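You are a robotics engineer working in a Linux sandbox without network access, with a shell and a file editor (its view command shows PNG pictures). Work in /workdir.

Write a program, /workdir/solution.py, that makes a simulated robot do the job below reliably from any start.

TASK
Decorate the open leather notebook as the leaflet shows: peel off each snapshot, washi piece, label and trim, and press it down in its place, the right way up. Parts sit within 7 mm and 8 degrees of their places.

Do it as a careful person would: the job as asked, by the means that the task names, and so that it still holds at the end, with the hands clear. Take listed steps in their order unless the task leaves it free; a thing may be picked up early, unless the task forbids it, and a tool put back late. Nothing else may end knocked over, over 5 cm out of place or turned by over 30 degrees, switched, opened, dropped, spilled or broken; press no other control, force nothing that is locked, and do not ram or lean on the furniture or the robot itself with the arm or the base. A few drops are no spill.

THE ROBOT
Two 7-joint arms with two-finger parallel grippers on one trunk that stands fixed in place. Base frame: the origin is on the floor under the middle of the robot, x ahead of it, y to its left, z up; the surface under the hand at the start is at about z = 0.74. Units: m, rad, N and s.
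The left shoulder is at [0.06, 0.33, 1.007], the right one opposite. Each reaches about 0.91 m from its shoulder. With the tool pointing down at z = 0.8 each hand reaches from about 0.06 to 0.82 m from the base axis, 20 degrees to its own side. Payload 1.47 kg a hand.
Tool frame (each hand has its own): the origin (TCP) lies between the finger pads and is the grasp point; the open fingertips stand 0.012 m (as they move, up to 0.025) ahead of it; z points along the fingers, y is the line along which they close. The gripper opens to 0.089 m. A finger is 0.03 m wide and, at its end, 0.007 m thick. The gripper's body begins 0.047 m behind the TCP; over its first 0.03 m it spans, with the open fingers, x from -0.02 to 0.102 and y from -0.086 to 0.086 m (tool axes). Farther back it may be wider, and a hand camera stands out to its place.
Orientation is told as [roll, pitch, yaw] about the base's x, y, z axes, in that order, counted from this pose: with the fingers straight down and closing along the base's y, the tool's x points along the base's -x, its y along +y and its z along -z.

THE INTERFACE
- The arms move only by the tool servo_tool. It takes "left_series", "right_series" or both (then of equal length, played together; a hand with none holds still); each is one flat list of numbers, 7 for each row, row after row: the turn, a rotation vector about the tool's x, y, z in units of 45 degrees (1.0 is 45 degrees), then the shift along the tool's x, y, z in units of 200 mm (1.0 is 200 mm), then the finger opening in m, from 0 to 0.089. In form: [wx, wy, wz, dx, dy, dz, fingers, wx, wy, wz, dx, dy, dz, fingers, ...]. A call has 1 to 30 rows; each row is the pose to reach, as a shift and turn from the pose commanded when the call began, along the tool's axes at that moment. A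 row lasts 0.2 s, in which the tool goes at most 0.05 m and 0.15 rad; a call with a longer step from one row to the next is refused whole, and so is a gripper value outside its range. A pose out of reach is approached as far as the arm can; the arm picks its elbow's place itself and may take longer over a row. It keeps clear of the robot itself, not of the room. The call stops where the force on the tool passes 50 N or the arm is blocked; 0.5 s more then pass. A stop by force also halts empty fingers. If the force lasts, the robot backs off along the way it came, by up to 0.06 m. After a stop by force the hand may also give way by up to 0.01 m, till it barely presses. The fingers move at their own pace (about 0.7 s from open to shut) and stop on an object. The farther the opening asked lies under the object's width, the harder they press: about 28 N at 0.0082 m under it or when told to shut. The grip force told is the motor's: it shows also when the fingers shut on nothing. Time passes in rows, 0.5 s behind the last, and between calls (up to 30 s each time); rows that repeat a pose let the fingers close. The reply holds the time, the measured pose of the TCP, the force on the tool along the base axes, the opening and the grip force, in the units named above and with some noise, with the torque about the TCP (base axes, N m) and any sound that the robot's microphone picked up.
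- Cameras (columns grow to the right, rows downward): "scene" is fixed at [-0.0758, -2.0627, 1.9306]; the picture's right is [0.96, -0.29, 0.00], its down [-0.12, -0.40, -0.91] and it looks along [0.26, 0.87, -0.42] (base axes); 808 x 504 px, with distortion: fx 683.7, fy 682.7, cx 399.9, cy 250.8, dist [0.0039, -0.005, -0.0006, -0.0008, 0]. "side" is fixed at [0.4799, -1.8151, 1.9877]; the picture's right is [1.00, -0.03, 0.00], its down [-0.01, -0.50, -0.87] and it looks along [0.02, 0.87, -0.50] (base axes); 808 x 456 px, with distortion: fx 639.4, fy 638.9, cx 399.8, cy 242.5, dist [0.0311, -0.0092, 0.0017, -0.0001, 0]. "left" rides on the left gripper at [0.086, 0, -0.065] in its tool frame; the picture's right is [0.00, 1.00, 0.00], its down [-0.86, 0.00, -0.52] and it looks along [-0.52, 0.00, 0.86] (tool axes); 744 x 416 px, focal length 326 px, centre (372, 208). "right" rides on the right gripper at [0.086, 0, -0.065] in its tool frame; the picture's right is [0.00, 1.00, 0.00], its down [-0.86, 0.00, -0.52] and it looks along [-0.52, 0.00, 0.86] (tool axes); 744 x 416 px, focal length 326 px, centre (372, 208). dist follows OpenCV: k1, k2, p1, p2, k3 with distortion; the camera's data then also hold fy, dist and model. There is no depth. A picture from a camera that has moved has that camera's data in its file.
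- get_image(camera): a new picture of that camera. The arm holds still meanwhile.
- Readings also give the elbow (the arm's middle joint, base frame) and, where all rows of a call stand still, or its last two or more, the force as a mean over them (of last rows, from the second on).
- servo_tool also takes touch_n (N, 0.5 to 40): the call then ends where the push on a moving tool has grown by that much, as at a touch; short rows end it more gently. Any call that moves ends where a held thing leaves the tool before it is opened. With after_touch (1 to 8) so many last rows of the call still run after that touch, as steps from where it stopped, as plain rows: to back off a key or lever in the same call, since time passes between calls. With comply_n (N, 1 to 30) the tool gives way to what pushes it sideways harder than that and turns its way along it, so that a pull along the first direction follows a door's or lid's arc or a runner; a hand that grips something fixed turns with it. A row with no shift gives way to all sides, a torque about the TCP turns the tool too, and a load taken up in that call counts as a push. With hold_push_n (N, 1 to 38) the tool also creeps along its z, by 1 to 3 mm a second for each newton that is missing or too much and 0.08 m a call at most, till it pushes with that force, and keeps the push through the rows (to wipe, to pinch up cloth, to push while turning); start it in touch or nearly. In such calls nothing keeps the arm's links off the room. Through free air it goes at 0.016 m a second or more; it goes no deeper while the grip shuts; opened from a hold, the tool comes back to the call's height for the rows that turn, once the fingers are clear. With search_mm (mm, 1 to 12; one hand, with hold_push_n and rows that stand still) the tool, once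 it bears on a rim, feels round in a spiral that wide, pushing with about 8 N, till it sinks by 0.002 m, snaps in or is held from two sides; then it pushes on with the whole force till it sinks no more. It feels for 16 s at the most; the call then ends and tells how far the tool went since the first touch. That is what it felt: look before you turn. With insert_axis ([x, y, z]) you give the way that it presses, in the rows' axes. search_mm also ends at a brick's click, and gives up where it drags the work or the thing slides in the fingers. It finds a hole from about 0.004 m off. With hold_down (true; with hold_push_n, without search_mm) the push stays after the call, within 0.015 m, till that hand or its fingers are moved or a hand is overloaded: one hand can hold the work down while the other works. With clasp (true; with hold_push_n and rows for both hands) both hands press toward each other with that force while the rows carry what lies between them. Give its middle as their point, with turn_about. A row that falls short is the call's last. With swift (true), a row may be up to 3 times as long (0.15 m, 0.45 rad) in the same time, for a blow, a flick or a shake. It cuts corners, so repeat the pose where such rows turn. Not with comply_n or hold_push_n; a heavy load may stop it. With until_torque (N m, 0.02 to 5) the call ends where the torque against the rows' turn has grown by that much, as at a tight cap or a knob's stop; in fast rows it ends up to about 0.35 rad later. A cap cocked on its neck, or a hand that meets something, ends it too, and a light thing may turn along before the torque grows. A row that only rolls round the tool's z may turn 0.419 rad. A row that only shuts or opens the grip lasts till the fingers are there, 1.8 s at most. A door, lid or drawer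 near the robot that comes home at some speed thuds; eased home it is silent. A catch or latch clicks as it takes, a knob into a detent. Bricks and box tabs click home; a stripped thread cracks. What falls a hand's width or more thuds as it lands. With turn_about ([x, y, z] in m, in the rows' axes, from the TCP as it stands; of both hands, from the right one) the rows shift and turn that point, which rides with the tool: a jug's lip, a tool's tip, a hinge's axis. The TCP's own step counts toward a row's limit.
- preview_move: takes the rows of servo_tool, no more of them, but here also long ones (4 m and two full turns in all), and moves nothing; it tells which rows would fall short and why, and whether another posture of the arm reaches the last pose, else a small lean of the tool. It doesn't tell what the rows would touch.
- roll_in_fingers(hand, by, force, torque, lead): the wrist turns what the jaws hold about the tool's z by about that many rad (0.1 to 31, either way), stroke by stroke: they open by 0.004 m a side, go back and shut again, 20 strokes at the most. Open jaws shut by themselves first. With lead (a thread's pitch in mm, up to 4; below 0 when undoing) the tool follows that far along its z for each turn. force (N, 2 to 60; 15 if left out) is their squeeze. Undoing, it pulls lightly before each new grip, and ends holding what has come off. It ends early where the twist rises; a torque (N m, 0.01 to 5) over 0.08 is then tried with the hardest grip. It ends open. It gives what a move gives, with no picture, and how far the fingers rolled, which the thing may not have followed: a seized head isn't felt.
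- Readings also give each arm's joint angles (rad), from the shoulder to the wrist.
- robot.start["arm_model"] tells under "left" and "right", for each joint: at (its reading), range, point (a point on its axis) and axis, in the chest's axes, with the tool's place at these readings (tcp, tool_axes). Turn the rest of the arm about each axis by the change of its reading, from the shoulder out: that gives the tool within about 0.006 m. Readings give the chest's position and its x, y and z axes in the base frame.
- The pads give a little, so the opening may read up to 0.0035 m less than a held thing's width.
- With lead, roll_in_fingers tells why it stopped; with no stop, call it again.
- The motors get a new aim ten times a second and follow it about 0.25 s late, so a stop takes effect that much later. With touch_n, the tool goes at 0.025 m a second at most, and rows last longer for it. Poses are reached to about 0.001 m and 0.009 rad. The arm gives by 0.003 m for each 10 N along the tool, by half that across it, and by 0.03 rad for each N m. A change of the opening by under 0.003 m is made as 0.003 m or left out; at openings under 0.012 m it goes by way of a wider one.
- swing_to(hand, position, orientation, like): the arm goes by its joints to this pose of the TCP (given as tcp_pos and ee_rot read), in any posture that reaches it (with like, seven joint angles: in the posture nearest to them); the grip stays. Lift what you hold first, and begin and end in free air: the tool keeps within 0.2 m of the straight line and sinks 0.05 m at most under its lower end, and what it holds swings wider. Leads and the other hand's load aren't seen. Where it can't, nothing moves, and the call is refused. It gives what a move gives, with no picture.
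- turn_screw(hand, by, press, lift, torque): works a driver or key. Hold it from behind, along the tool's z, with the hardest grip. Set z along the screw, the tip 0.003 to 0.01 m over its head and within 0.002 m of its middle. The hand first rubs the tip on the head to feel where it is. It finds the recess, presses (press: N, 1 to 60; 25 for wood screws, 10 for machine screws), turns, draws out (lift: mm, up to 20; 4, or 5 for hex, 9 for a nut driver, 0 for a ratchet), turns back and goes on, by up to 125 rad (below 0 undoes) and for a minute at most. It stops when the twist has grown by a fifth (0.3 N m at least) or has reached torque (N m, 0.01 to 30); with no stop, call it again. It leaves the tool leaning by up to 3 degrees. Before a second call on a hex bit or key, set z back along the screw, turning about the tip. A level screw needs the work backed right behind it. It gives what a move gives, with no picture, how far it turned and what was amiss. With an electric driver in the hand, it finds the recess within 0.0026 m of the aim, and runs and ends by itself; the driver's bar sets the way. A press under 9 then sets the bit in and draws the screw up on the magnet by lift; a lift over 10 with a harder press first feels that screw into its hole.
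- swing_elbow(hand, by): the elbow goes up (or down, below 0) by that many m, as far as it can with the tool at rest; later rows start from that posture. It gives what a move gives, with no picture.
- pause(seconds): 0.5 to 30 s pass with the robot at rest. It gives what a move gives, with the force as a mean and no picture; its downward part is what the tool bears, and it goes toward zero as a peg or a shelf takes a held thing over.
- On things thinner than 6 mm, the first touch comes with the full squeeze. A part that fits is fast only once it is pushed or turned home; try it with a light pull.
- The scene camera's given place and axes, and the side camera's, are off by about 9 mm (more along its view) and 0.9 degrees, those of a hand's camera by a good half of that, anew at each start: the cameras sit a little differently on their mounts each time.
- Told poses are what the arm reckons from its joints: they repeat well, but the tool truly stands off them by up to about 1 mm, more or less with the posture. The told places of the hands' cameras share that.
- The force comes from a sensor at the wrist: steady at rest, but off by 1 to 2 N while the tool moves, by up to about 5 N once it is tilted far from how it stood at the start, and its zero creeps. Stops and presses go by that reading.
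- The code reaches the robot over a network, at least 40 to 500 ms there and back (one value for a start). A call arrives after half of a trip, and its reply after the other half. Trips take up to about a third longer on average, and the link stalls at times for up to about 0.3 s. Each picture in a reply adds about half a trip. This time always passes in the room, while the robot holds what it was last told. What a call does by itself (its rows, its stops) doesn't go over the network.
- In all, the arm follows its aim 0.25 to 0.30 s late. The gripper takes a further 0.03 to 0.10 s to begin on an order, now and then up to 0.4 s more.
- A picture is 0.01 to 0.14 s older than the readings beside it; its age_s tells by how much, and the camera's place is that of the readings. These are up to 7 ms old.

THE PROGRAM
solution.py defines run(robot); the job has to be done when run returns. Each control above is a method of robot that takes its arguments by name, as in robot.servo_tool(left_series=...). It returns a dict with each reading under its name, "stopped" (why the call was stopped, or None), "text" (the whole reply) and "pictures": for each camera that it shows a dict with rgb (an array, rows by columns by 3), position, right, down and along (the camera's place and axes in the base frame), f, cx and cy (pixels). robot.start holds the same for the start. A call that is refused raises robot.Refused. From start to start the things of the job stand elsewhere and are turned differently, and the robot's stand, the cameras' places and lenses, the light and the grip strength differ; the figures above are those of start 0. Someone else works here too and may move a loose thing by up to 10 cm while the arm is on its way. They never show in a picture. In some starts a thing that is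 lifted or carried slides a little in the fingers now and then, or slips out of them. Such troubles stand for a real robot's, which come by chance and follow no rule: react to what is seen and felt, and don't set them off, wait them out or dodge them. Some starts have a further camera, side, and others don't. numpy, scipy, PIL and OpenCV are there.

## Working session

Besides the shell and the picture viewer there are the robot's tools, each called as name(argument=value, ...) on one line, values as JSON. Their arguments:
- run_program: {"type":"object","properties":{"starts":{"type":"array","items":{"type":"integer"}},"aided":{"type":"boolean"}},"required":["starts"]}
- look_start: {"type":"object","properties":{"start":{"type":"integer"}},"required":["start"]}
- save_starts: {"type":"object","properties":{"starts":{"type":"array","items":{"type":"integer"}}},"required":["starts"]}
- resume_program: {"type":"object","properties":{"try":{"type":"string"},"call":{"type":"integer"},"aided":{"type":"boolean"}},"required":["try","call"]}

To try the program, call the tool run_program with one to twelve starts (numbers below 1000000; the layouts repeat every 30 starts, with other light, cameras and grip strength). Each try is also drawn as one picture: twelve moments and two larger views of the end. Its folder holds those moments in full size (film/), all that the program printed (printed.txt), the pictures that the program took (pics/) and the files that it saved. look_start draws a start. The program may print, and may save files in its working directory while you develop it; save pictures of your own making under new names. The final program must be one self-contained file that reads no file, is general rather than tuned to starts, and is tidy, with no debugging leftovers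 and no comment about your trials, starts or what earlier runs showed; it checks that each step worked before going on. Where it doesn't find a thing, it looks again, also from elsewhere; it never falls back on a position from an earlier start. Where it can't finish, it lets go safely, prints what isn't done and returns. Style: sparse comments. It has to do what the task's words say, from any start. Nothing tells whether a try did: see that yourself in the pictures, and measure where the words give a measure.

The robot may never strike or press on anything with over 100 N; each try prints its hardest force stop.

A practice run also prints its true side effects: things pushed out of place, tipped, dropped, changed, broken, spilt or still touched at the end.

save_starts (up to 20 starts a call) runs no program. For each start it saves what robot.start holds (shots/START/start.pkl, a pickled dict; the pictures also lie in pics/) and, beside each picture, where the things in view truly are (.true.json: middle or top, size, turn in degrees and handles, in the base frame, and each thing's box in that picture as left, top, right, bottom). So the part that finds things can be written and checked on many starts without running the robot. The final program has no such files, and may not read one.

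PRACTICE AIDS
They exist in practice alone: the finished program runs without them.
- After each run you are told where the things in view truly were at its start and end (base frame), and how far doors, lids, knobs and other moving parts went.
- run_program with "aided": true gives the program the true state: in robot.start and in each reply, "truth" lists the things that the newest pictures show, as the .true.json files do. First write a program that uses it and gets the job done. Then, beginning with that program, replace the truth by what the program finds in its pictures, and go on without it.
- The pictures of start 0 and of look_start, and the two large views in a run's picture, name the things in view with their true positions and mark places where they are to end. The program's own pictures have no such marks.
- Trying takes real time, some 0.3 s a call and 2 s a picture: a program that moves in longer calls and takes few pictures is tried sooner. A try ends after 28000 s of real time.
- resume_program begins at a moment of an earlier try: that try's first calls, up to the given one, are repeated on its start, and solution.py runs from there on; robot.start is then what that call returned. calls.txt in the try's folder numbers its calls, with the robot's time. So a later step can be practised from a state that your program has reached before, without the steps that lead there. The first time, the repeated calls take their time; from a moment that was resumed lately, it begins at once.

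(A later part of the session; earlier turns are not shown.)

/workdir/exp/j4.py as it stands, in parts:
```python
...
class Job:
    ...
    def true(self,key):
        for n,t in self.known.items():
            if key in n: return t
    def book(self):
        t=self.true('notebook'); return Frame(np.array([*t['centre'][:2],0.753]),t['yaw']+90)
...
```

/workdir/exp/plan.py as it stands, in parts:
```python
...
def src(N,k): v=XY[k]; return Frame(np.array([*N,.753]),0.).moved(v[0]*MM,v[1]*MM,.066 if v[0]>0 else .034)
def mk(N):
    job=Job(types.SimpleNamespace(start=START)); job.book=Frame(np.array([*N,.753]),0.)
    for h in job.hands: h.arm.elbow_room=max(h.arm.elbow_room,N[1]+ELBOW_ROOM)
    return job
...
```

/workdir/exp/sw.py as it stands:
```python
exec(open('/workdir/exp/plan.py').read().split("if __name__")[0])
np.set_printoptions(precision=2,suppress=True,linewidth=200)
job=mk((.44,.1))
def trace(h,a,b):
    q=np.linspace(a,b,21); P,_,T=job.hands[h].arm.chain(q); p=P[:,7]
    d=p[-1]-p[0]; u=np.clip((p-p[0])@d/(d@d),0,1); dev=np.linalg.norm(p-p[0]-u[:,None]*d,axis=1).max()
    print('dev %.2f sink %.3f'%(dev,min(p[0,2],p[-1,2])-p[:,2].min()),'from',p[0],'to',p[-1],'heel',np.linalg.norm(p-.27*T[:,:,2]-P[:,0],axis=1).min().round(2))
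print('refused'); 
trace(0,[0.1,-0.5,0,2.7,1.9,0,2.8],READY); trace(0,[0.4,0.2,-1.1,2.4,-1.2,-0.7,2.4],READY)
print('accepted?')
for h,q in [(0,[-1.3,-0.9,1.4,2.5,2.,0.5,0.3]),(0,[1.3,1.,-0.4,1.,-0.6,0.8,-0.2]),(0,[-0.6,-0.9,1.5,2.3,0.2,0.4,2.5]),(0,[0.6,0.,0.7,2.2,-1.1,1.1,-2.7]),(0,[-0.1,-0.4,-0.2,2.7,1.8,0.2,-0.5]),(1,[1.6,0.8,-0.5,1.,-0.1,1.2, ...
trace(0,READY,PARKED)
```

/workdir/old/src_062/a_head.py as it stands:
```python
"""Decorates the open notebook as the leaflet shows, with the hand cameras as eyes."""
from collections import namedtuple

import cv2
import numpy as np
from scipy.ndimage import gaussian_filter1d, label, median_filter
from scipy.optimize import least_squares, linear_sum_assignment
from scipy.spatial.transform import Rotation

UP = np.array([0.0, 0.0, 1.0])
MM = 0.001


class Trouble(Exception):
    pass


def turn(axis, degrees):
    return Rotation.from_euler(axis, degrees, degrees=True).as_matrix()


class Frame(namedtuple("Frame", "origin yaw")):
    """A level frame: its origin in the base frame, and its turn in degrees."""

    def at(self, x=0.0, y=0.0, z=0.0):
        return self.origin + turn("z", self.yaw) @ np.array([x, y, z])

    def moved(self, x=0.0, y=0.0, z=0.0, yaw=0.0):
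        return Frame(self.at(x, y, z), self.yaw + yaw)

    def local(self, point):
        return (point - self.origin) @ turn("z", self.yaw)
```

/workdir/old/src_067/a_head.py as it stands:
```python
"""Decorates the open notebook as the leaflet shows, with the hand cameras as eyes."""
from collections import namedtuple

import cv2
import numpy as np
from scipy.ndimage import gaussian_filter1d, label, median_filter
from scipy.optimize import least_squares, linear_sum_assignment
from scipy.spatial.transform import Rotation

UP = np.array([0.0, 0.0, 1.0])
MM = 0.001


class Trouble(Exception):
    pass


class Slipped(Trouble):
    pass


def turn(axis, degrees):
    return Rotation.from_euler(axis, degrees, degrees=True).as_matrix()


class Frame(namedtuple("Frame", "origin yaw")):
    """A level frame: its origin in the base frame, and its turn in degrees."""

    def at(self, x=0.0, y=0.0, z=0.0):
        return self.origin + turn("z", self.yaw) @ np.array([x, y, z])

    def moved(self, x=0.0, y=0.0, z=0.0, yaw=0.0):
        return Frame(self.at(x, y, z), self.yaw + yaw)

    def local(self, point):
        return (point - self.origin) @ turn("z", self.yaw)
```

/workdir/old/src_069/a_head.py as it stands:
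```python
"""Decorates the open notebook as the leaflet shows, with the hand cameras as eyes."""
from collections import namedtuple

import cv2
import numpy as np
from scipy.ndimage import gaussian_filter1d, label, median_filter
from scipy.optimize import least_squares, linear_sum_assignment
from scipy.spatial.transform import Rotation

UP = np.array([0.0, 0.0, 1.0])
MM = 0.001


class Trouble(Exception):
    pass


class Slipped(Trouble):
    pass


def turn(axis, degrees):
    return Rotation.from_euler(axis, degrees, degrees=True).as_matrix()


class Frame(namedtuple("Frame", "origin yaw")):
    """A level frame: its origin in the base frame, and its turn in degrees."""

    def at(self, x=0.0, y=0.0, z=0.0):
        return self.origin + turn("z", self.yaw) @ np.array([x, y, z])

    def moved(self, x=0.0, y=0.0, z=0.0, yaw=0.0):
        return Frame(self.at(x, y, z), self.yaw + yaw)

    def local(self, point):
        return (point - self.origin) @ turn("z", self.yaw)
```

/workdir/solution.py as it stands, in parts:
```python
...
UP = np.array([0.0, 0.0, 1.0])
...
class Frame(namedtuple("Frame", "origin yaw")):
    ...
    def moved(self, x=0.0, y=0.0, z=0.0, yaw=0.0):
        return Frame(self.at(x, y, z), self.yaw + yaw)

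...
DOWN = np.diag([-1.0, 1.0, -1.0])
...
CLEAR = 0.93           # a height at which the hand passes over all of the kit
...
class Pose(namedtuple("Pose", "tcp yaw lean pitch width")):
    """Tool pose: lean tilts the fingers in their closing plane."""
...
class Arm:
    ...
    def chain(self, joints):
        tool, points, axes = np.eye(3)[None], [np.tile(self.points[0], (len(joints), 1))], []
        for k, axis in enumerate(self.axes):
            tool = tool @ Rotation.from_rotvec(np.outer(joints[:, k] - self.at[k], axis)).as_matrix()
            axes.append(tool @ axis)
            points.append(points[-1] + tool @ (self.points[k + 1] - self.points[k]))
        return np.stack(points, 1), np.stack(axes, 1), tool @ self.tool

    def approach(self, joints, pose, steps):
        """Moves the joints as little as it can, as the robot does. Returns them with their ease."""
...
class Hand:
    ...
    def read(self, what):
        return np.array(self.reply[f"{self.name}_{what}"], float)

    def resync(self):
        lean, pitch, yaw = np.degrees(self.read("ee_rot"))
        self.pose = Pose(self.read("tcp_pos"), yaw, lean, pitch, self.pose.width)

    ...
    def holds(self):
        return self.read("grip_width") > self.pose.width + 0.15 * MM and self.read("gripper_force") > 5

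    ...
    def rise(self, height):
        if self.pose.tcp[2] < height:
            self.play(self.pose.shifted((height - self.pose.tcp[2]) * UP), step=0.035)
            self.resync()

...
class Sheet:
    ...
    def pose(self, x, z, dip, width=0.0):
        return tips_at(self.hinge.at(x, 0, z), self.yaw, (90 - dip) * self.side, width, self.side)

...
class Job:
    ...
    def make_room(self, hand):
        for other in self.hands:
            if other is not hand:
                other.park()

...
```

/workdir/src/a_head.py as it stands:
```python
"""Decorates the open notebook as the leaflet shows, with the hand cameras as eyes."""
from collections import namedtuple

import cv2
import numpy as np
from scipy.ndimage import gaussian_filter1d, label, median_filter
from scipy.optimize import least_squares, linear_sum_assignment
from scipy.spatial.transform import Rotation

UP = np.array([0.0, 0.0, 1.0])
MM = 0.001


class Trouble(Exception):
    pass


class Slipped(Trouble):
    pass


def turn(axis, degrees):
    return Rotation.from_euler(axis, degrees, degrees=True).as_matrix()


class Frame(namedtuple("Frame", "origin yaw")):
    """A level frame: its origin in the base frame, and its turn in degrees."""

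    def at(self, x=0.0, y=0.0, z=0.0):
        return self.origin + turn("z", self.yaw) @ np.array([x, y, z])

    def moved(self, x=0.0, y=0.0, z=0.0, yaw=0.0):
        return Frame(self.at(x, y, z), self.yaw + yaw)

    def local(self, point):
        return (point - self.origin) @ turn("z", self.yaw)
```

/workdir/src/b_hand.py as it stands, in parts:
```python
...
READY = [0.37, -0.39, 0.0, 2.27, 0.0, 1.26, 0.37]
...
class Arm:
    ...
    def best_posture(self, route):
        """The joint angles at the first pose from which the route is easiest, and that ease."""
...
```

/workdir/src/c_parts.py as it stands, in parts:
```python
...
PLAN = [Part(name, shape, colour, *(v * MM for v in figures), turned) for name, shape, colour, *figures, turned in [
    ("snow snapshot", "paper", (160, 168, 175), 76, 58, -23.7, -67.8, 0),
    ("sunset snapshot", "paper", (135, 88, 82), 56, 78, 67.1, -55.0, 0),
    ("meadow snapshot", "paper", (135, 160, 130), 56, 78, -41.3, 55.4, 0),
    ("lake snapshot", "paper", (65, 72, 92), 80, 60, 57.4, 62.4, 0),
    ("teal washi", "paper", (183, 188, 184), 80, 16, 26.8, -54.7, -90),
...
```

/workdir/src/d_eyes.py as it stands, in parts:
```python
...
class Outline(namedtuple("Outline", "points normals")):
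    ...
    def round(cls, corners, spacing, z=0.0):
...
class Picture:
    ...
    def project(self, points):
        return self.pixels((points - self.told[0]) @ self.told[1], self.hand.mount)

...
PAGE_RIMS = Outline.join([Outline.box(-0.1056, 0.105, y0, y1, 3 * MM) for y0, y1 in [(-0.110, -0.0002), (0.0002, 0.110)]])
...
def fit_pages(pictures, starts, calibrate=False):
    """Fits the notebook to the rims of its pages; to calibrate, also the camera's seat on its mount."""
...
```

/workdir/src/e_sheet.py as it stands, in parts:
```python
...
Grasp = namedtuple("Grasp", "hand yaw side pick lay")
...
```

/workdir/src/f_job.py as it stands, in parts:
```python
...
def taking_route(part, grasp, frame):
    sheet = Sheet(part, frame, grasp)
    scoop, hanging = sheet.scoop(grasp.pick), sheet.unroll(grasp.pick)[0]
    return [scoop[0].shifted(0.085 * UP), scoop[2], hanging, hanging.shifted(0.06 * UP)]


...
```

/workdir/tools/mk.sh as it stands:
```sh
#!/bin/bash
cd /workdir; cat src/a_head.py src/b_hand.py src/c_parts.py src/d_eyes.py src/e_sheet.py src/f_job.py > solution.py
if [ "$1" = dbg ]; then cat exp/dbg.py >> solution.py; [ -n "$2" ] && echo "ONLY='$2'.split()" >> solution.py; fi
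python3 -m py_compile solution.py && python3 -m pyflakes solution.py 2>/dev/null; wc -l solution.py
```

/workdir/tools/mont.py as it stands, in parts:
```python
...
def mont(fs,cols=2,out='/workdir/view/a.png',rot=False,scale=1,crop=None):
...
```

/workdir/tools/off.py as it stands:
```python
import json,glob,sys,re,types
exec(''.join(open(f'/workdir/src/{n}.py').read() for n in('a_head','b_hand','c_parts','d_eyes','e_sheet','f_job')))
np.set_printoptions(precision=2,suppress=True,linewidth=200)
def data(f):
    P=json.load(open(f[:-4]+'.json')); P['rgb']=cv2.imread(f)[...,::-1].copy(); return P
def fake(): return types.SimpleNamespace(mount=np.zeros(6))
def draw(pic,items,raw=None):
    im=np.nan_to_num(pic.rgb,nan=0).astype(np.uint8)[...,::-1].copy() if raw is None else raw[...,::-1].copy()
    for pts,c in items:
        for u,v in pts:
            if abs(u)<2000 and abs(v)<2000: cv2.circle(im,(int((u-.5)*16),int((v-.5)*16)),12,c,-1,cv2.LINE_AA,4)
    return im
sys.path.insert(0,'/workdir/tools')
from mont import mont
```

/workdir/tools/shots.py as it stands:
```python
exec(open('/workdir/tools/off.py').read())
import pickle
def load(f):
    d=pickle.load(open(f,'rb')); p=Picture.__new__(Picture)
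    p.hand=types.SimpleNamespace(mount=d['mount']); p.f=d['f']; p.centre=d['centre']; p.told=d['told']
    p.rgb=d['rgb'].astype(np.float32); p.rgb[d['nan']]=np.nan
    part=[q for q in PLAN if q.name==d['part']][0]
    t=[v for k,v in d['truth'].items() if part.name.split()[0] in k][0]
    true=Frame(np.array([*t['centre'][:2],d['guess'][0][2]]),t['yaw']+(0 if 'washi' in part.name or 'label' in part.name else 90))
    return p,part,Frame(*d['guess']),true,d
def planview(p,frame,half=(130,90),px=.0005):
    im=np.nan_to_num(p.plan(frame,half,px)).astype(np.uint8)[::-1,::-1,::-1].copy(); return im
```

run_program(starts=[0], aided=true)

```text
start 0: the program ran to its end; ended at 60 s after 18 calls; force stops 0; side effects: none; picture: runs/079_start0/film.png
truly, at the start (base frame, m): small lake snapshot middle [0.648, 0.397, 0.819], turned -90.0 degrees; small meadow snapshot middle [0.636, 0.292, 0.819], turned -90.0 degrees; small sunset snapshot middle [0.636, -0.092, 0.819], turned -90.0 degrees; small snow snapshot middle [0.646, -0.197, 0.819], turned -90.0 degrees; long beige washi piece middle [0.498, 0.315, 0.787], turned 0.0 degrees; long teal washi piece middle [0.498, 0.265, 0.787], turned 0.0 degrees; long red washi piece middle [0.498, -0.065, 0.787], turned 0.0 degrees; long blue washi piece middle [0.498, -0.115, 0.787], turned 0.0 degrees; yellow caption label middle [0.635, 0.482, 0.819], turned 0.0 degrees; pink caption label middle [0.635, -0.282, 0.819], turned 0.0 degrees; stick-on wax seal middle [0.487, 0.39, 0.79], turned -90.0 degrees; stick-on gold star middle [0.488, 0.46, 0.79], turned -90.0 degrees; stick-on purple heart middle [0.487, -0.19, 0.79], turned -90.0 degrees; stick-on mint button middle [0.487, -0.26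, 0.79], turned -90.0 degrees; sticker project board middle [0.555, 0.1, 0.779], turned -90.0 degrees; open leather notebook middle [0.59, 0.1, 0.75], turned -90.0 degrees
truly, at the end (base frame, m): small lake snapshot middle [0.648, 0.397, 0.819], turned -90.0 degrees; small meadow snapshot middle [0.636, 0.292, 0.819], turned -90.0 degrees; small sunset snapshot middle [0.636, -0.092, 0.819], turned -90.0 degrees; small snow snapshot middle [0.646, -0.197, 0.819], turned -90.0 degrees; long beige washi piece middle [0.498, 0.315, 0.787], turned 0.0 degrees; long teal washi piece middle [0.498, 0.265, 0.787], turned 0.0 degrees; long red washi piece middle [0.498, -0.065, 0.787], turned 0.0 degrees; long blue washi piece middle [0.498, -0.115, 0.787], turned 0.0 degrees; yellow caption label middle [0.635, 0.482, 0.819], turned 0.0 degrees; pink caption label middle [0.635, -0.282, 0.819], turned 0.0 degrees; stick-on wax seal middle [0.487, 0.39, 0.79], turned -90.0 degrees; stick-on gold star middle [0.488, 0.46, 0.79], turned -90.0 degrees; stick-on purple heart middle [0.487, -0.19, 0.79], turned -90.0 degrees; stick-on mint button middle [0.487, -0.26, 0.79], turned -90.0 degrees; sticker project board middle [0.555, 0.1, 0.779], turned -90.0 degrees; open leather notebook middle [0.59, 0.1, 0.75], turned -90.0 degrees
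ready [ 0.7 -0.2 -0.2  2.1 -0.   1.2 -2.6] > [ 0.4 -0.4  0.   2.3  0.   1.3  0.4] ok0.00
to [ 0.4 -0.4  0.   2.3 -0.   1.3  0.4] > [ 0.1 -0.5  0.   2.7  1.9  0.   2.8] ok0.03
back [ 0.1 -0.5 -0.   2.7  1.9 -0.   2.8] > [ 0.4 -0.4  0.   2.3  0.   1.3  0.4] ok0.02
to [ 0.3 -0.4  0.   2.3  0.   1.3  0.4] > [ 0.4  0.2 -1.1  2.4 -1.2 -0.7  2.4] ok0.08
back [ 0.3  0.2 -1.   2.4 -1.2 -0.7  2.4] > [ 0.4 -0.4  0.   2.3  0.   1.3  0.4] ok0.01
to [ 0.4 -0.4 -0.   2.3 -0.   1.3  0.4] > [-0.8 -0.9  1.7  2.2  0.2  0.3  2.5] ok0.01
back [-0.8 -0.9  1.7  2.2  0.2  0.3  2.5] > [ 0.4 -0.4  0.   2.3  0.   1.3  0.4] ok0.00
to [ 0.4 -0.4 -0.   2.3  0.   1.3  0.4] > [-0.7 -0.9  1.6  2.2  0.2  0.4  2.6] ok0.04
back [-0.7 -0.9  1.6  2.2  0.2  0.4  2.6] > [ 0.4 -0.4  0.   2.3  0.   1.3  0.4] ok0.01
to [ 0.4 -0.4 -0.   2.3 -0.   1.3  0.4] > [ 1.3  1.  -0.4  1.  -0.6  0.8 -0.2] ok0.03
back [ 1.3  1.  -0.4  1.  -0.6  0.8 -0.2] > [ 0.4 -0.4  0.   2.3  0.   1.3  0.4] ok0.02
to [ 0.4 -0.4 -0.   2.3 -0.   1.3  0.4] > [ 0.6  0.   0.7  2.2 -1.1  1.1 -2.7] ok0.12
back [ 0.7  0.   0.6  2.2 -1.1  1.1 -2.7] > [ 0.4 -0.4  0.   2.3  0.   1.3  0.4] ok0.01
to [ 0.4 -0.4  0.   2.3  0.   1.3  0.4] > [-0.1 -0.4 -0.2  2.7  1.8  0.2 -0.5] ok0.01
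back [-0.1 -0.4 -0.2  2.7  1.8  0.2 -0.5] > [ 0.4 -0.4  0.   2.3  0.   1.3  0.4] ok0.01
to [ 0.4 -0.4 -0.   2.3 -0.   1.3  0.4] > [-1.3 -0.9  1.4  2.5  2.   0.5  0.3] ok0.04
back [-1.3 -0.9  1.4  2.5  2.   0.5  0.3] > [ 0.4 -0.4  0.   2.3  0.   1.3  0.4] ok0.01
```

```bash
cd /workdir && cat >> exp/sw.py <<'E'
print('targets')
for N,k,h,g in [((.44,.1),1,0,(270,1,38,68)),((.54,.1),6,0,(270,1,38,68)),((.54,.1),7,0,(270,1,38,68)),((.44,.1),5,1,(90,-1,62,74)),((.44,.1),7,0,(270,1,38,68)),((.54,.1),0,0,(270,1,38,68))]:
    job=mk(N); p=PLAN[k]; q,e=job.hands[h].arm.best_posture(taking_route(p,Grasp(job.hands[h],*g),src(N,p.name.split()[0]))); print(p.name,q,end=' '); trace(h,READY,q)
E
python3 exp/sw.py | tail -7; ls shots/4/pics; python3 - <<'E'
import json,glob
d=json.load(open(glob.glob('/workdir/shots/4/pics/*scene.true.json')[0]))
for t in (d if isinstance(d,list) else d['things']):
    if not any(k in t['name'] for k in('snapshot','washi','label','stick-on')): print(t)
E
```

```text
targets
sunset snapshot [-0.75 -1.01  1.7   2.24  0.48  0.33  2.41] dev 0.15 sink 0.000 from [0.4  0.2  1.02] to [ 0.43 -0.09  0.93] heel 0.46
blue washi [-0.64 -1.22  1.71  2.22  0.71  0.45  2.38] dev 0.18 sink 0.000 from [0.4  0.2  1.02] to [ 0.38 -0.11  0.9 ] heel 0.46
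red washi [-0.56 -1.1   1.7   2.4   0.65  0.32  2.39] dev 0.14 sink 0.000 from [0.4  0.2  1.02] to [ 0.38 -0.07  0.9 ] heel 0.41
beige washi [-1.11 -1.33  1.63  1.18  0.94  1.29  2.47] dev 0.32 sink 0.000 from [ 0.4  -0.2   1.02] to [0.31 0.32 0.91] heel 0.46
red washi [ 0.91  0.03  0.49  2.41 -1.21  1.   -2.44] dev 0.04 sink 0.000 from [0.4  0.2  1.02] to [ 0.28 -0.07  0.9 ] heel 0.4
snow snapshot [-1.24 -1.18  1.84  1.62  0.54  0.52  2.39] dev 0.27 sink 0.000 from [0.4  0.2  1.02] to [ 0.53 -0.2   0.93] heel 0.46
000_left.json
000_left.png
000_left.true.json
000_right.json
000_right.png
000_right.true.json
000_scene.json
000_scene.png
000_scene.true.json
000_side.json
000_side.png
000_side.true.json
{'name': 'sticker project board', 'centre': [0.405, 0.1, 0.779], 'size': [0.86, 0.32, 0.079], 'yaw': -90.0, 'tilt': 0, 'foot_top_z': [0.74, 0.819], 'box': [180, 180, 584, 375]}
{'name': 'open leather notebook', 'centre': [0.44, 0.1, 0.75], 'size': [0.228, 0.216, 0.006], 'yaw': -90.0, 'tilt': 0, 'foot_top_z': [0.747, 0.753], 'box': [331, 215, 444, 306]}
```

```bash
cd /workdir && tools/mk.sh dbg "lake" >/dev/null && cat >> solution.py <<'E'
NOPRESS=True
def _to(h,q):
    P,_,T=h.arm.chain(np.array([q])); a=Rotation.from_matrix(T[0]@DOWN).as_euler('xyz')
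    try: h.reply=h.robot.r.swing_to(hand=h.name,position=P[0,7].tolist(),orientation=a.tolist(),like=[float(x) for x in q])
    except h.robot.Refused as e: return False
    h.resync(); return True
def _up(h,q,dz):
    P,_,T=h.arm.chain(np.array([q])); a=np.degrees(Rotation.from_matrix(T[0]@DOWN).as_euler('xyz'))
    return h.arm.approach(np.array([q]),Pose(P[0,7]+dz*UP,a[2],a[0],a[1],0),8)[0][0]
def swing(h,q,depth=0):
    q=np.array(q,float); q0=h.read('joint angles')
    if _to(h,q): return
    print(' '*depth,'refused',q0,'>',q,h.pose.tcp*1e3,'holds',h.holds())
    if _to(h,q): return print('  again ok')
    if _to(h,_up(h,q,.06)): return print('  raised target ok')
    for u in (.75,.5,.25,.1):
        if _to(h,q0+u*(q-q0)):
            print('  part ok',u,h.pose.tcp*1e3); return swing(h,q,depth+1) if depth<4 else None
    print('  nothing ok; rising'); h.rise(h.pose.tcp[2]+.06)
    if depth<4: swing(h,q,depth+1)
Hand.swing=swing
_stick=Job.stick
def stick(job,part,guess):
    r=_stick(job,part,guess)
    N=job.book
    for name,xy,hd,g in [('sunset',(46,-192,66),0,(270,1,38,68)),('beige',(-92,215,34),1,(90,-1,62,74)),('blue',(-92,-215,34),0,(270,1,38,68)),('snow',(56,-297,66),0,(270,1,38,68))]:
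        p=[q for q in ALL if name in q.name][0]; h=job.hands[hd]; job.make_room(h); print(name)
        h.rise(CLEAR); h.swing(READY); h.swing(h.arm.best_posture(taking_route(p,Grasp(h,*g),N.moved(*np.array(xy)*1e-3)))[0]); h.rise(CLEAR); h.swing(READY)
    return r
ALL=list(PLAN); Job.stick=stick
E
```

```text
(no output)
```

run_program(starts=[64], aided=true)

```text
start 64: the program ran to its end; ended at 237 s after 168 calls; force stops 0; side effects: none; picture: runs/080_start64/film.png
truly, at the start (base frame, m): small lake snapshot middle [0.498, 0.397, 0.819], turned -90.0 degrees; small meadow snapshot middle [0.486, 0.292, 0.819], turned -90.0 degrees; small sunset snapshot middle [0.486, -0.092, 0.819], turned -90.0 degrees; small snow snapshot middle [0.496, -0.197, 0.819], turned -90.0 degrees; long beige washi piece middle [0.348, 0.315, 0.787], turned 0.0 degrees; long teal washi piece middle [0.348, 0.265, 0.787], turned 0.0 degrees; long red washi piece middle [0.348, -0.065, 0.787], turned 0.0 degrees; long blue washi piece middle [0.348, -0.115, 0.787], turned 0.0 degrees; yellow caption label middle [0.485, 0.482, 0.819], turned 0.0 degrees; pink caption label middle [0.485, -0.282, 0.819], turned 0.0 degrees; stick-on wax seal middle [0.337, 0.39, 0.79], turned -90.0 degrees; stick-on gold star middle [0.338, 0.46, 0.79], turned -90.0 degrees; stick-on purple heart middle [0.337, -0.19, 0.79], turned -90.0 degrees; stick-on mint button middle [0.337, -0.26, 0.79], turned -90.0 degrees; sticker project board middle [0.405, 0.1, 0.779], turned -90.0 degrees; open leather notebook middle [0.44, 0.1, 0.75], turned -90.0 degrees
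truly, at the end (base frame, m): small lake snapshot middle [0.495, 0.164, 0.753], turned -90.0 degrees; small meadow snapshot middle [0.486, 0.292, 0.819], turned -90.0 degrees; small sunset snapshot middle [0.486, -0.092, 0.819], turned -90.0 degrees; small snow snapshot middle [0.496, -0.197, 0.819], turned -90.0 degrees; long beige washi piece middle [0.348, 0.315, 0.787], turned 0.0 degrees; long teal washi piece middle [0.348, 0.265, 0.787], turned 0.0 degrees; long red washi piece middle [0.348, -0.065, 0.787], turned 0.0 degrees; long blue washi piece middle [0.348, -0.115, 0.787], turned 0.0 degrees; yellow caption label middle [0.485, 0.482, 0.819], turned 0.0 degrees; pink caption label middle [0.485, -0.282, 0.819], turned 0.0 degrees; stick-on wax seal middle [0.337, 0.39, 0.79], turned -90.0 degrees; stick-on gold star middle [0.338, 0.46, 0.79], turned -90.0 degrees; stick-on purple heart middle [0.337, -0.19, 0.79], turned -90.0 degrees; stick-on mint button middle [0.337, -0.26, 0.79], turned -90.0 degrees
guess [ 2.5 -1.   0. ] -0.5 err [1.9 0.8 0. ] -0.2 
    [124s #47] peel w 0.4 q [ 0.1 -0.5 -0.1  2.7  1.9 -0.   2.8] 
 refused [ 0.1 -0.5 -0.1  2.7  1.9 -0.   2.8] > [ 0.4 -0.4  0.   2.3  0.   1.3  0.4] [464.8 398.5 973.3] holds True
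  part ok 0.1 [ 498.3  356.3 1003.8]
  refused [ 0.1 -0.5 -0.1  2.7  1.7  0.1  2.6] > [ 0.4 -0.4  0.   2.3  0.   1.3  0.4] [ 498.3  356.3 1003.8] holds True
  part ok 0.25 [ 520.3  246.6 1047.5]
    [146s #52] flat [-1.   0.5  0. ] 0.0
    [156s #56] lay w 31.8 -7,0,19 1,-2,5
    [157s #58] onpage [-0.   0.5  0. ] 0.0 TRUE OFF [-0.4  0.6  0. ] 0.0
    [160s #60] onpage [0.5 0.5 0. ] 0.0 TRUE OFF [-0.4  0.6  0. ] 0.0
sunset
 refused [ 0.4 -0.4 -0.   2.3 -0.   1.3  0.4] > [-0.7 -1.   1.7  2.2  0.5  0.3  2.4] [ 398.6  198.  1021.1] holds False
  part ok 0.75 [ 409.3  -58.9 1065.3]
  refused [-0.5 -0.9  1.3  2.2  0.4  0.6  1.9] > [-0.7 -1.   1.7  2.2  0.5  0.3  2.4] [ 409.3  -58.9 1065.3] holds False
  part ok 0.25 [ 414.   -72.1 1038.6]
   refused [-0.5 -0.9  1.4  2.2  0.4  0.5  2. ] > [-0.7 -1.   1.7  2.2  0.5  0.3  2.4] [ 414.   -72.1 1038.6] holds False
  part ok 0.1 [ 415.9  -75.  1029.2]
    refused [-0.6 -0.9  1.4  2.2  0.4  0.5  2. ] > [-0.7 -1.   1.7  2.2  0.5  0.3  2.4] [ 415.9  -75.  1029.2] holds False
  nothing ok; rising
     refused [-0.5 -0.9  1.3  2.1  0.4  0.6  2. ] > [-0.7 -1.   1.7  2.2  0.5  0.3  2.4] [ 415.2  -75.6 1089.9] holds False
  part ok 0.1 [ 417.2  -79.1 1075.1]
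beige
 refused [ 0.4 -0.4 -0.   2.3 -0.   1.3  0.4] > [ 2.   1.1 -1.2  1.2  0.6  1.1  2.6] [ 398.2 -198.  1021.3] holds False
  raised target ok
blue
snow
 refused [ 0.3 -0.4  0.   2.3  0.   1.3  0.4] > [-0.9 -1.3  1.7  1.8  0.7  0.6  2.4] [ 398.9  198.7 1021.2] holds False
  part ok 0.5 [ 383.6  -13.1 1211.3]
  refused [-0.3 -0.8  0.9  2.   0.3  0.9  1.4] > [-0.9 -1.3  1.7  1.8  0.7  0.6  2.4] [ 383.6  -13.1 1211.3] holds False
  part ok 0.25 [ 376.   -80.1 1192.6]
   refused [-0.4 -0.9  1.1  2.   0.4  0.8  1.7] > [-0.9 -1.3  1.7  1.8  0.7  0.6  2.4] [ 376.   -80.1 1192.6] holds False
  part ok 0.1 [ 375.6  -99.3 1180.3]
    refused [-0.5 -0.9  1.1  2.   0.4  0.8  1.8] > [-0.9 -1.3  1.7  1.8  0.7  0.6  2.4] [ 375.6  -99.3 1180.3] holds False
  part ok 0.1 [ 375.1 -116.5 1165.7]
     refused [-0.5 -0.9  1.2  2.   0.4  0.8  1.9] > [-0.9 -1.3  1.7  1.8  0.7  0.6  2.4] [ 375.1 -116.5 1165.7] holds False
  nothing ok; rising
All parts are pressed down in their places.
END 231.8 64 15.927104475 book (array([438.3, 101.2, 753. ]), np.float64(0.3))
```

```bash
cd /workdir && cat > exp/tb3.py <<'E'
exec(open('/workdir/tools/shots.py').read())
sys.path.insert(0,'/workdir/tools'); from mont import mont
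ims=[]
for f in sys.argv[1:]:
    p,part,g,t,d=load(f); book=Frame(*d['book']); tb=[v for k,v in d['truth'].items() if 'notebook' in k][0]; tb=Frame(np.array([*tb['centre'][:2],book.origin[2]]),tb['yaw']+90)
    im=np.nan_to_num(p.rgb).astype(np.uint8)[...,::-1].copy()
    for fr,c in((book,(0,0,255)),(tb,(0,255,0))):
        for q in p.project(fr.origin+PAGE_RIMS.points@turn('z',fr.yaw).T): cv2.circle(im,tuple(int(x) for x in q),1,c,-1)
    for s in (book,tb): m=fit_pages([p],[s]); print(f[-7:-4],round(m.score,2),tb.local(m.frame.origin)*1e3)
    ims.append(im)
mont(ims,2,rot=True,scale=.9)
E
python3 exp/tb3.py runs/078_start64/shot00{3,6,7}.pkl runs/078_start64/shot039.pkl
```

```text
003 0.6 [5.62 0.21 0.  ]
003 0.99 [0.05 0.23 0.  ]
006 0.61 [4.63 1.14 0.  ]
006 0.99 [-0.47  1.1   0.  ]
007 0.68 [8.62 0.25 0.  ]
007 0.98 [-0.31  0.23  0.  ]
039 0.86 [-7.19  0.49  0.  ]
039 0.84 [-2.52  0.48  0.  ]
```

View /workdir/view/a.png

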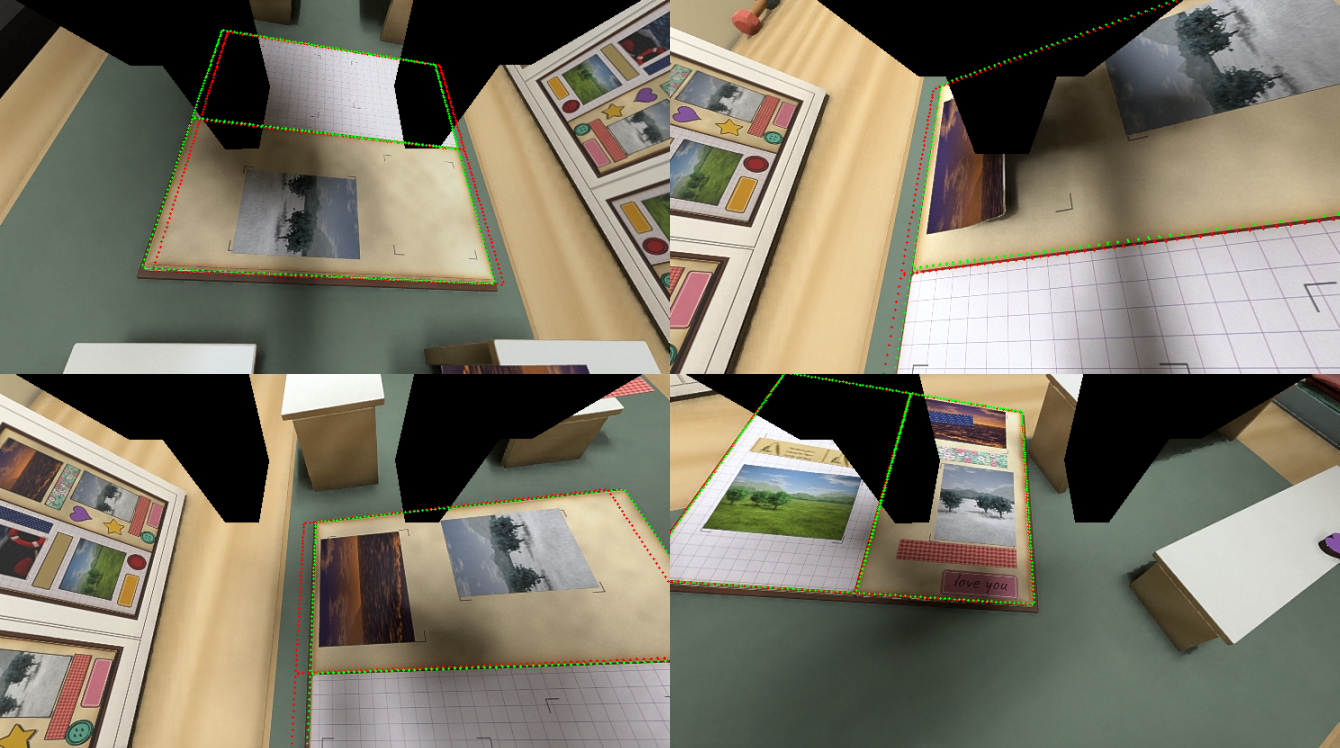

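```bash
cd /workdir && wc -l src/*.py && cat src/a_head.py src/b_hand.py
```

```text
   37 src/a_head.py
  235 src/b_hand.py
   32 src/c_parts.py
  259 src/d_eyes.py
   77 src/e_sheet.py
  427 src/f_job.py
 1067 total
"""Decorates the open notebook as the leaflet shows, with the hand cameras as eyes."""
from collections import namedtuple

import cv2
import numpy as np
from scipy.ndimage import gaussian_filter1d, label, median_filter
from scipy.optimize import least_squares, linear_sum_assignment
from scipy.spatial.transform import Rotation

UP = np.array([0.0, 0.0, 1.0])
MM = 0.001


class Trouble(Exception):
    pass


class Slipped(Trouble):
    pass


def turn(axis, degrees):
    return Rotation.from_euler(axis, degrees, degrees=True).as_matrix()


class Frame(namedtuple("Frame", "origin yaw")):
    """A level frame: its origin in the base frame, and its turn in degrees."""

    def at(self, x=0.0, y=0.0, z=0.0):
        return self.origin + turn("z", self.yaw) @ np.array([x, y, z])

    def moved(self, x=0.0, y=0.0, z=0.0, yaw=0.0):
        return Frame(self.at(x, y, z), self.yaw + yaw)

    def local(self, point):
        return (point - self.origin) @ turn("z", self.yaw)


# ---------------------------------------------------------------- hands

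DOWN = np.diag([-1.0, 1.0, -1.0])
CAMERA_PLACE = np.array([0.086, 0.0, -0.065])
CAMERA_AXES = np.array([[0, 1, 0], [-0.857, 0, -0.515], [-0.515, 0, 0.857]]).T
# Hulls round a finger and its links, from the middle of the fingertip's inner edge.
FINGER = [[(x * MM, y * MM, z * MM) for x, z, out in sections for x in (x, -x) for y in (-2.5, out)]
          for sections in ([(17, 3, 10), (17, -50, 18)], [(20, -35, 22), (24, -70, 48)])]
READY = [0.37, -0.39, 0.0, 2.27, 0.0, 1.26, 0.37]
PARKED = [0.0, -0.24, 0.0, 1.27, 0.0, 2.11, 0.0]
CLEAR = 0.93           # a height at which the hand passes over all of the kit


def tip_ahead(width):
    """How far the fingertips stand ahead of the TCP; the fingers swing on links."""
    return np.sqrt(0.055 ** 2 - (width / 2 - 0.009) ** 2) - 0.030


class Pose(namedtuple("Pose", "tcp yaw lean pitch width")):
    """Tool pose: lean tilts the fingers in their closing plane."""

    @property
    def axes(self):
        return turn("xyz", [self.lean, self.pitch, self.yaw]) @ DOWN

    def shifted(self, by):
        return self._replace(tcp=self.tcp + by)


def tips_at(point, yaw, lean=0.0, width=0.0, side=0):
    """The pose with the point between the fingertips or, with side, at the edge of one of them."""
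    pose = Pose(point, yaw, lean, 0.0, width)
    return pose.shifted(pose.axes @ (0, side * width / 2, -tip_ahead(width)))


def pave(last, poses, step, turn_step):
    """The way through the poses, in small steps."""
    rows = []
    for pose in poses:
        pose = pose._replace(yaw=last.yaw + (pose.yaw - last.yaw + 180) % 360 - 180)
        swing = np.linalg.norm(np.subtract(pose[1:4], last[1:4]))
        count = int(max(1, np.ceil(np.linalg.norm(pose.tcp - last.tcp) / step), np.ceil(swing / turn_step)))
        for k in range(1, count + 1):
            rows.append(Pose(*(a + (b - a) * k / count for a, b in zip(last[:4], pose[:4])), pose.width))
        last = pose
    return rows


class Arm:
    """Kinematics for many postures at once. An arm's ease is 1 with room all round, and below 0 when cramped."""

    def __init__(self, start, name):
        model, chest = start["arm_model"][name], np.array(start["chest axes"])
        self.at, self.limits = np.array(model["at"]), np.array(model["range"]).T
        self.points = start["chest position"] + np.array([*model["point"], model["tcp"]]) @ chest
        self.axes, self.tool = np.array(model["axis"]) @ chest, (np.array(model["tool_axes"]) @ chest).T
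        self.shoulders = self.points[0] * [[1, 1, 1], [1, -1, 1]]
        self.elbow_room = self.shoulders[:, 1].max() + 0.015

    def chain(self, joints):
        tool, points, axes = np.eye(3)[None], [np.tile(self.points[0], (len(joints), 1))], []
        for k, axis in enumerate(self.axes):
            tool = tool @ Rotation.from_rotvec(np.outer(joints[:, k] - self.at[k], axis)).as_matrix()
            axes.append(tool @ axis)
            points.append(points[-1] + tool @ (self.points[k + 1] - self.points[k]))
        return np.stack(points, 1), np.stack(axes, 1), tool @ self.tool

    def approach(self, joints, pose, steps):
        """Moves the joints as little as it can, as the robot does. Returns them with their ease."""
        aim = pose.axes
        for _ in range(steps):
            points, axes, tool = self.chain(joints)
            miss = np.c_[pose.tcp - points[:, 7], 0.3 * Rotation.from_matrix(aim @ tool.transpose(0, 2, 1)).as_rotvec()]
            rates = np.concatenate([np.cross(axes, points[:, 7:] - points[:, :7]), 0.3 * axes], 2)
            gram = rates.transpose(0, 2, 1) @ rates
            change = (rates @ np.linalg.solve(gram + 1e-4 * np.eye(6), miss[..., None]))[..., 0]
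            joints = np.clip(joints + change / np.abs(2 * change).max(1, initial=1)[:, None], *self.limits)
        heel, elbow = points[:, 7] - 0.27 * tool[:, :, 2], points[:, 2:4]
        return joints, np.min([
            np.minimum(1, 2 - np.linalg.norm(miss, axis=1) / (2 * MM)),
            (np.minimum(joints - self.limits[0], self.limits[1] - joints).min(1) - 0.17) / 0.4,
            np.sqrt(np.abs(np.linalg.eigvalsh(gram)[:, 0])) / 0.07,
            (np.linalg.norm(heel[:, None] - self.shoulders, axis=2).min(1) - 0.11) / 0.04,
            (self.elbow_room - elbow[..., 1].max(1)) / 0.03,
            (elbow[..., 2].min(1) - CLEAR - 0.03) / 0.08], 0)

    def ease(self, joints, poses):
        least = np.ones(len(joints))
        for pose in pave(poses[0], poses, 0.04, 12):
            before, (joints, ease) = joints, self.approach(joints, pose, 3)
            least = np.min([least, ease, 2 - np.abs(joints - before).max(1) / 0.3], 0)
        return least

    def best_posture(self, route):
        """The joint angles at the first pose from which the route is easiest, and that ease."""
        seeds = READY + np.random.default_rng(0).uniform(-1, 1, (120, 7)) * [1.3, 0.8, 1.2, 0.7, 1.5, 0.7, 3.0]
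        joints, ease = self.approach(seeds, route[0], 20)
        strain = 0.03 * np.linalg.norm((joints - READY) * [1, 1, 3, 1, 3, 1, 1], axis=1)
        few = np.argsort(strain - ease)[:50]
        ease = self.ease(joints[few], route)
        best = np.argmax(ease - strain[few])
        return joints[few[best]], ease[best]


class Hand:
    def __init__(self, robot, name):
        self.robot, self.name, self.arm = robot, name, Arm(robot.start, name)
        self.sign = 1 if name == "left" else -1
        self.mount = np.zeros(6)
        self.reply = robot.start
        self.pose = Pose(None, 0.0, 0.0, 0.0, min(self.read("grip_width"), 0.089))
        self.resync()

    def read(self, what):
        return np.array(self.reply[f"{self.name}_{what}"], float)

    def resync(self):
        lean, pitch, yaw = np.degrees(self.read("ee_rot"))
        self.pose = Pose(self.read("tcp_pos"), yaw, lean, pitch, self.pose.width)

    def tip_height(self):
        return self.read("tcp_pos")[2] + tip_ahead(self.read("grip_width")) * self.pose.axes[2, 2]

    def holds(self):
        return self.read("grip_width") > self.pose.width + 0.15 * MM and self.read("gripper_force") > 5

    def check_hold(self):
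        if not self.holds():
            raise Slipped("it is not between the fingers")

    def series(self, rows):
        numbers, axes = [], self.pose.axes
        for row in rows:
            numbers += [*Rotation.from_matrix(axes.T @ row.axes).as_rotvec() / (np.pi / 4),
                        *(row.tcp - self.pose.tcp) @ axes / 0.2, row.width]
        return {f"{self.name}_series": [float(x) for x in numbers]}

    def reaches(self, poses):
        try:
            return "fall short" not in self.robot.preview_move(**self.series(pave(self.pose, poses, 1.0, 80.0)))["text"]
        except self.robot.Refused:
            return False

    def play(self, *poses, step=5 * MM):
        """Goes through the poses; the tool may be held back by what it presses on."""
        rows = pave(self.pose, poses, step, 6.5)
        while rows:
            batch, rows = rows[:30], rows[30:]
            self.servo(**self.series(batch))
            self.pose = batch[-1]

    def move(self, *poses, step=0.035, within=0.015):
        """Goes through free air, and makes up for what the arm missed of the last pose."""
        for _ in range(3):
            self.play(*poses, step=step)
            self.resync()
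            poses, step = poses[-1:], min(step, 0.01)
            twist = np.degrees(Rotation.from_matrix(poses[0].axes @ self.pose.axes.T).magnitude())
            if np.linalg.norm(poses[0].tcp - self.pose.tcp) < within and twist < 1.5 + within / 0.01:
                return
        raise Trouble(f"the {self.name} hand does not reach its aim")

    def servo(self, **order):
        self.reply = self.robot.servo_tool(**order)
        if self.reply["stopped"]:
            self.resync()
            kind = Slipped if "left the tool" in self.reply["stopped"] else Trouble
            raise kind(f"the {self.name} hand was stopped: {self.reply['stopped']}")

    def let_slip(self, *poses):
        """Plays on if the part leaves the fingers early."""
        try:
            self.play(*poses)
        except Slipped:
            self.play(*poses[-2:])

    def feel(self, depth, force, step=1.5 * MM):
        """Goes straight down by at most depth. Returns whether it touched something."""
        start, rows = self.pose, pave(self.pose, [self.pose.shifted(-depth * UP)], max(step, depth / 29), 6.5)
        self.reply = self.robot.servo_tool(**self.series(rows), touch_n=force)
        stopped = self.reply["stopped"]
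        if stopped and "as was asked" not in stopped:
            self.resync()
            raise Trouble(f"the {self.name} hand fell short: {stopped}")
        self.pose = start.shifted((self.read("tcp_pos")[2] - start.tcp[2]) * UP) if stopped else rows[-1]
        return bool(stopped)

    def settle(self, force):
        """Sinks in tiny steps till it bears that much."""
        unloaded = self.read("force")[2]
        for _ in range(15):
            self.play(self.pose.shifted(-0.4 * MM * UP))
            if self.read("force")[2] - unloaded > force:
                return
        raise Trouble(f"the {self.name} hand feels nothing there")

    def wiggle(self, degrees):
        rolls = [degrees] * 4 + [-degrees] * 5 + [0] * 2
        series = [x for roll in rolls for x in (0, 0, roll / 45, 0, 0, 0, self.pose.width)]
        self.servo(**{f"{self.name}_series": series})

    def rise(self, height):
        if self.pose.tcp[2] < height:
            self.play(self.pose.shifted((height - self.pose.tcp[2]) * UP), step=0.035)
            self.resync()

    def swing(self, joints):
        """Goes into a posture by the joints or, where the robot finds no such way, straight to its pose."""
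        points, _, tool = self.arm.chain(np.array([joints]))
        angles = Rotation.from_matrix(tool[0] @ DOWN).as_euler("xyz")
        try:
            self.reply = self.robot.swing_to(hand=self.name, position=points[0, 7].tolist(), orientation=angles.tolist(),
                                             like=[float(angle) for angle in joints])
        except self.robot.Refused:
            self.move(Pose(points[0, 7], *np.degrees(angles[[2, 0, 1]]), self.pose.width))
        self.resync()

    def begin(self, route, within=0.015):
        """Goes to the first pose of a route, in a posture that lasts for all of it."""
        if np.linalg.norm(route[0].tcp - self.pose.tcp) > 0.15:
            self.rise(CLEAR)
        ease = self.arm.ease(self.read("joint angles")[None], [self.pose, *route])[0]
        if ease < 0.6:
            joints, better = self.arm.best_posture(route)
            if better > ease + 0.15:
                self.rise(CLEAR)
                self.swing(READY)
                self.swing(joints)
        self.move(route[0], within=within)

    def park(self):
        if np.abs(self.read("joint angles") - PARKED).max() > 0.3:
            self.rise(CLEAR)
            self.swing(PARKED)
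```

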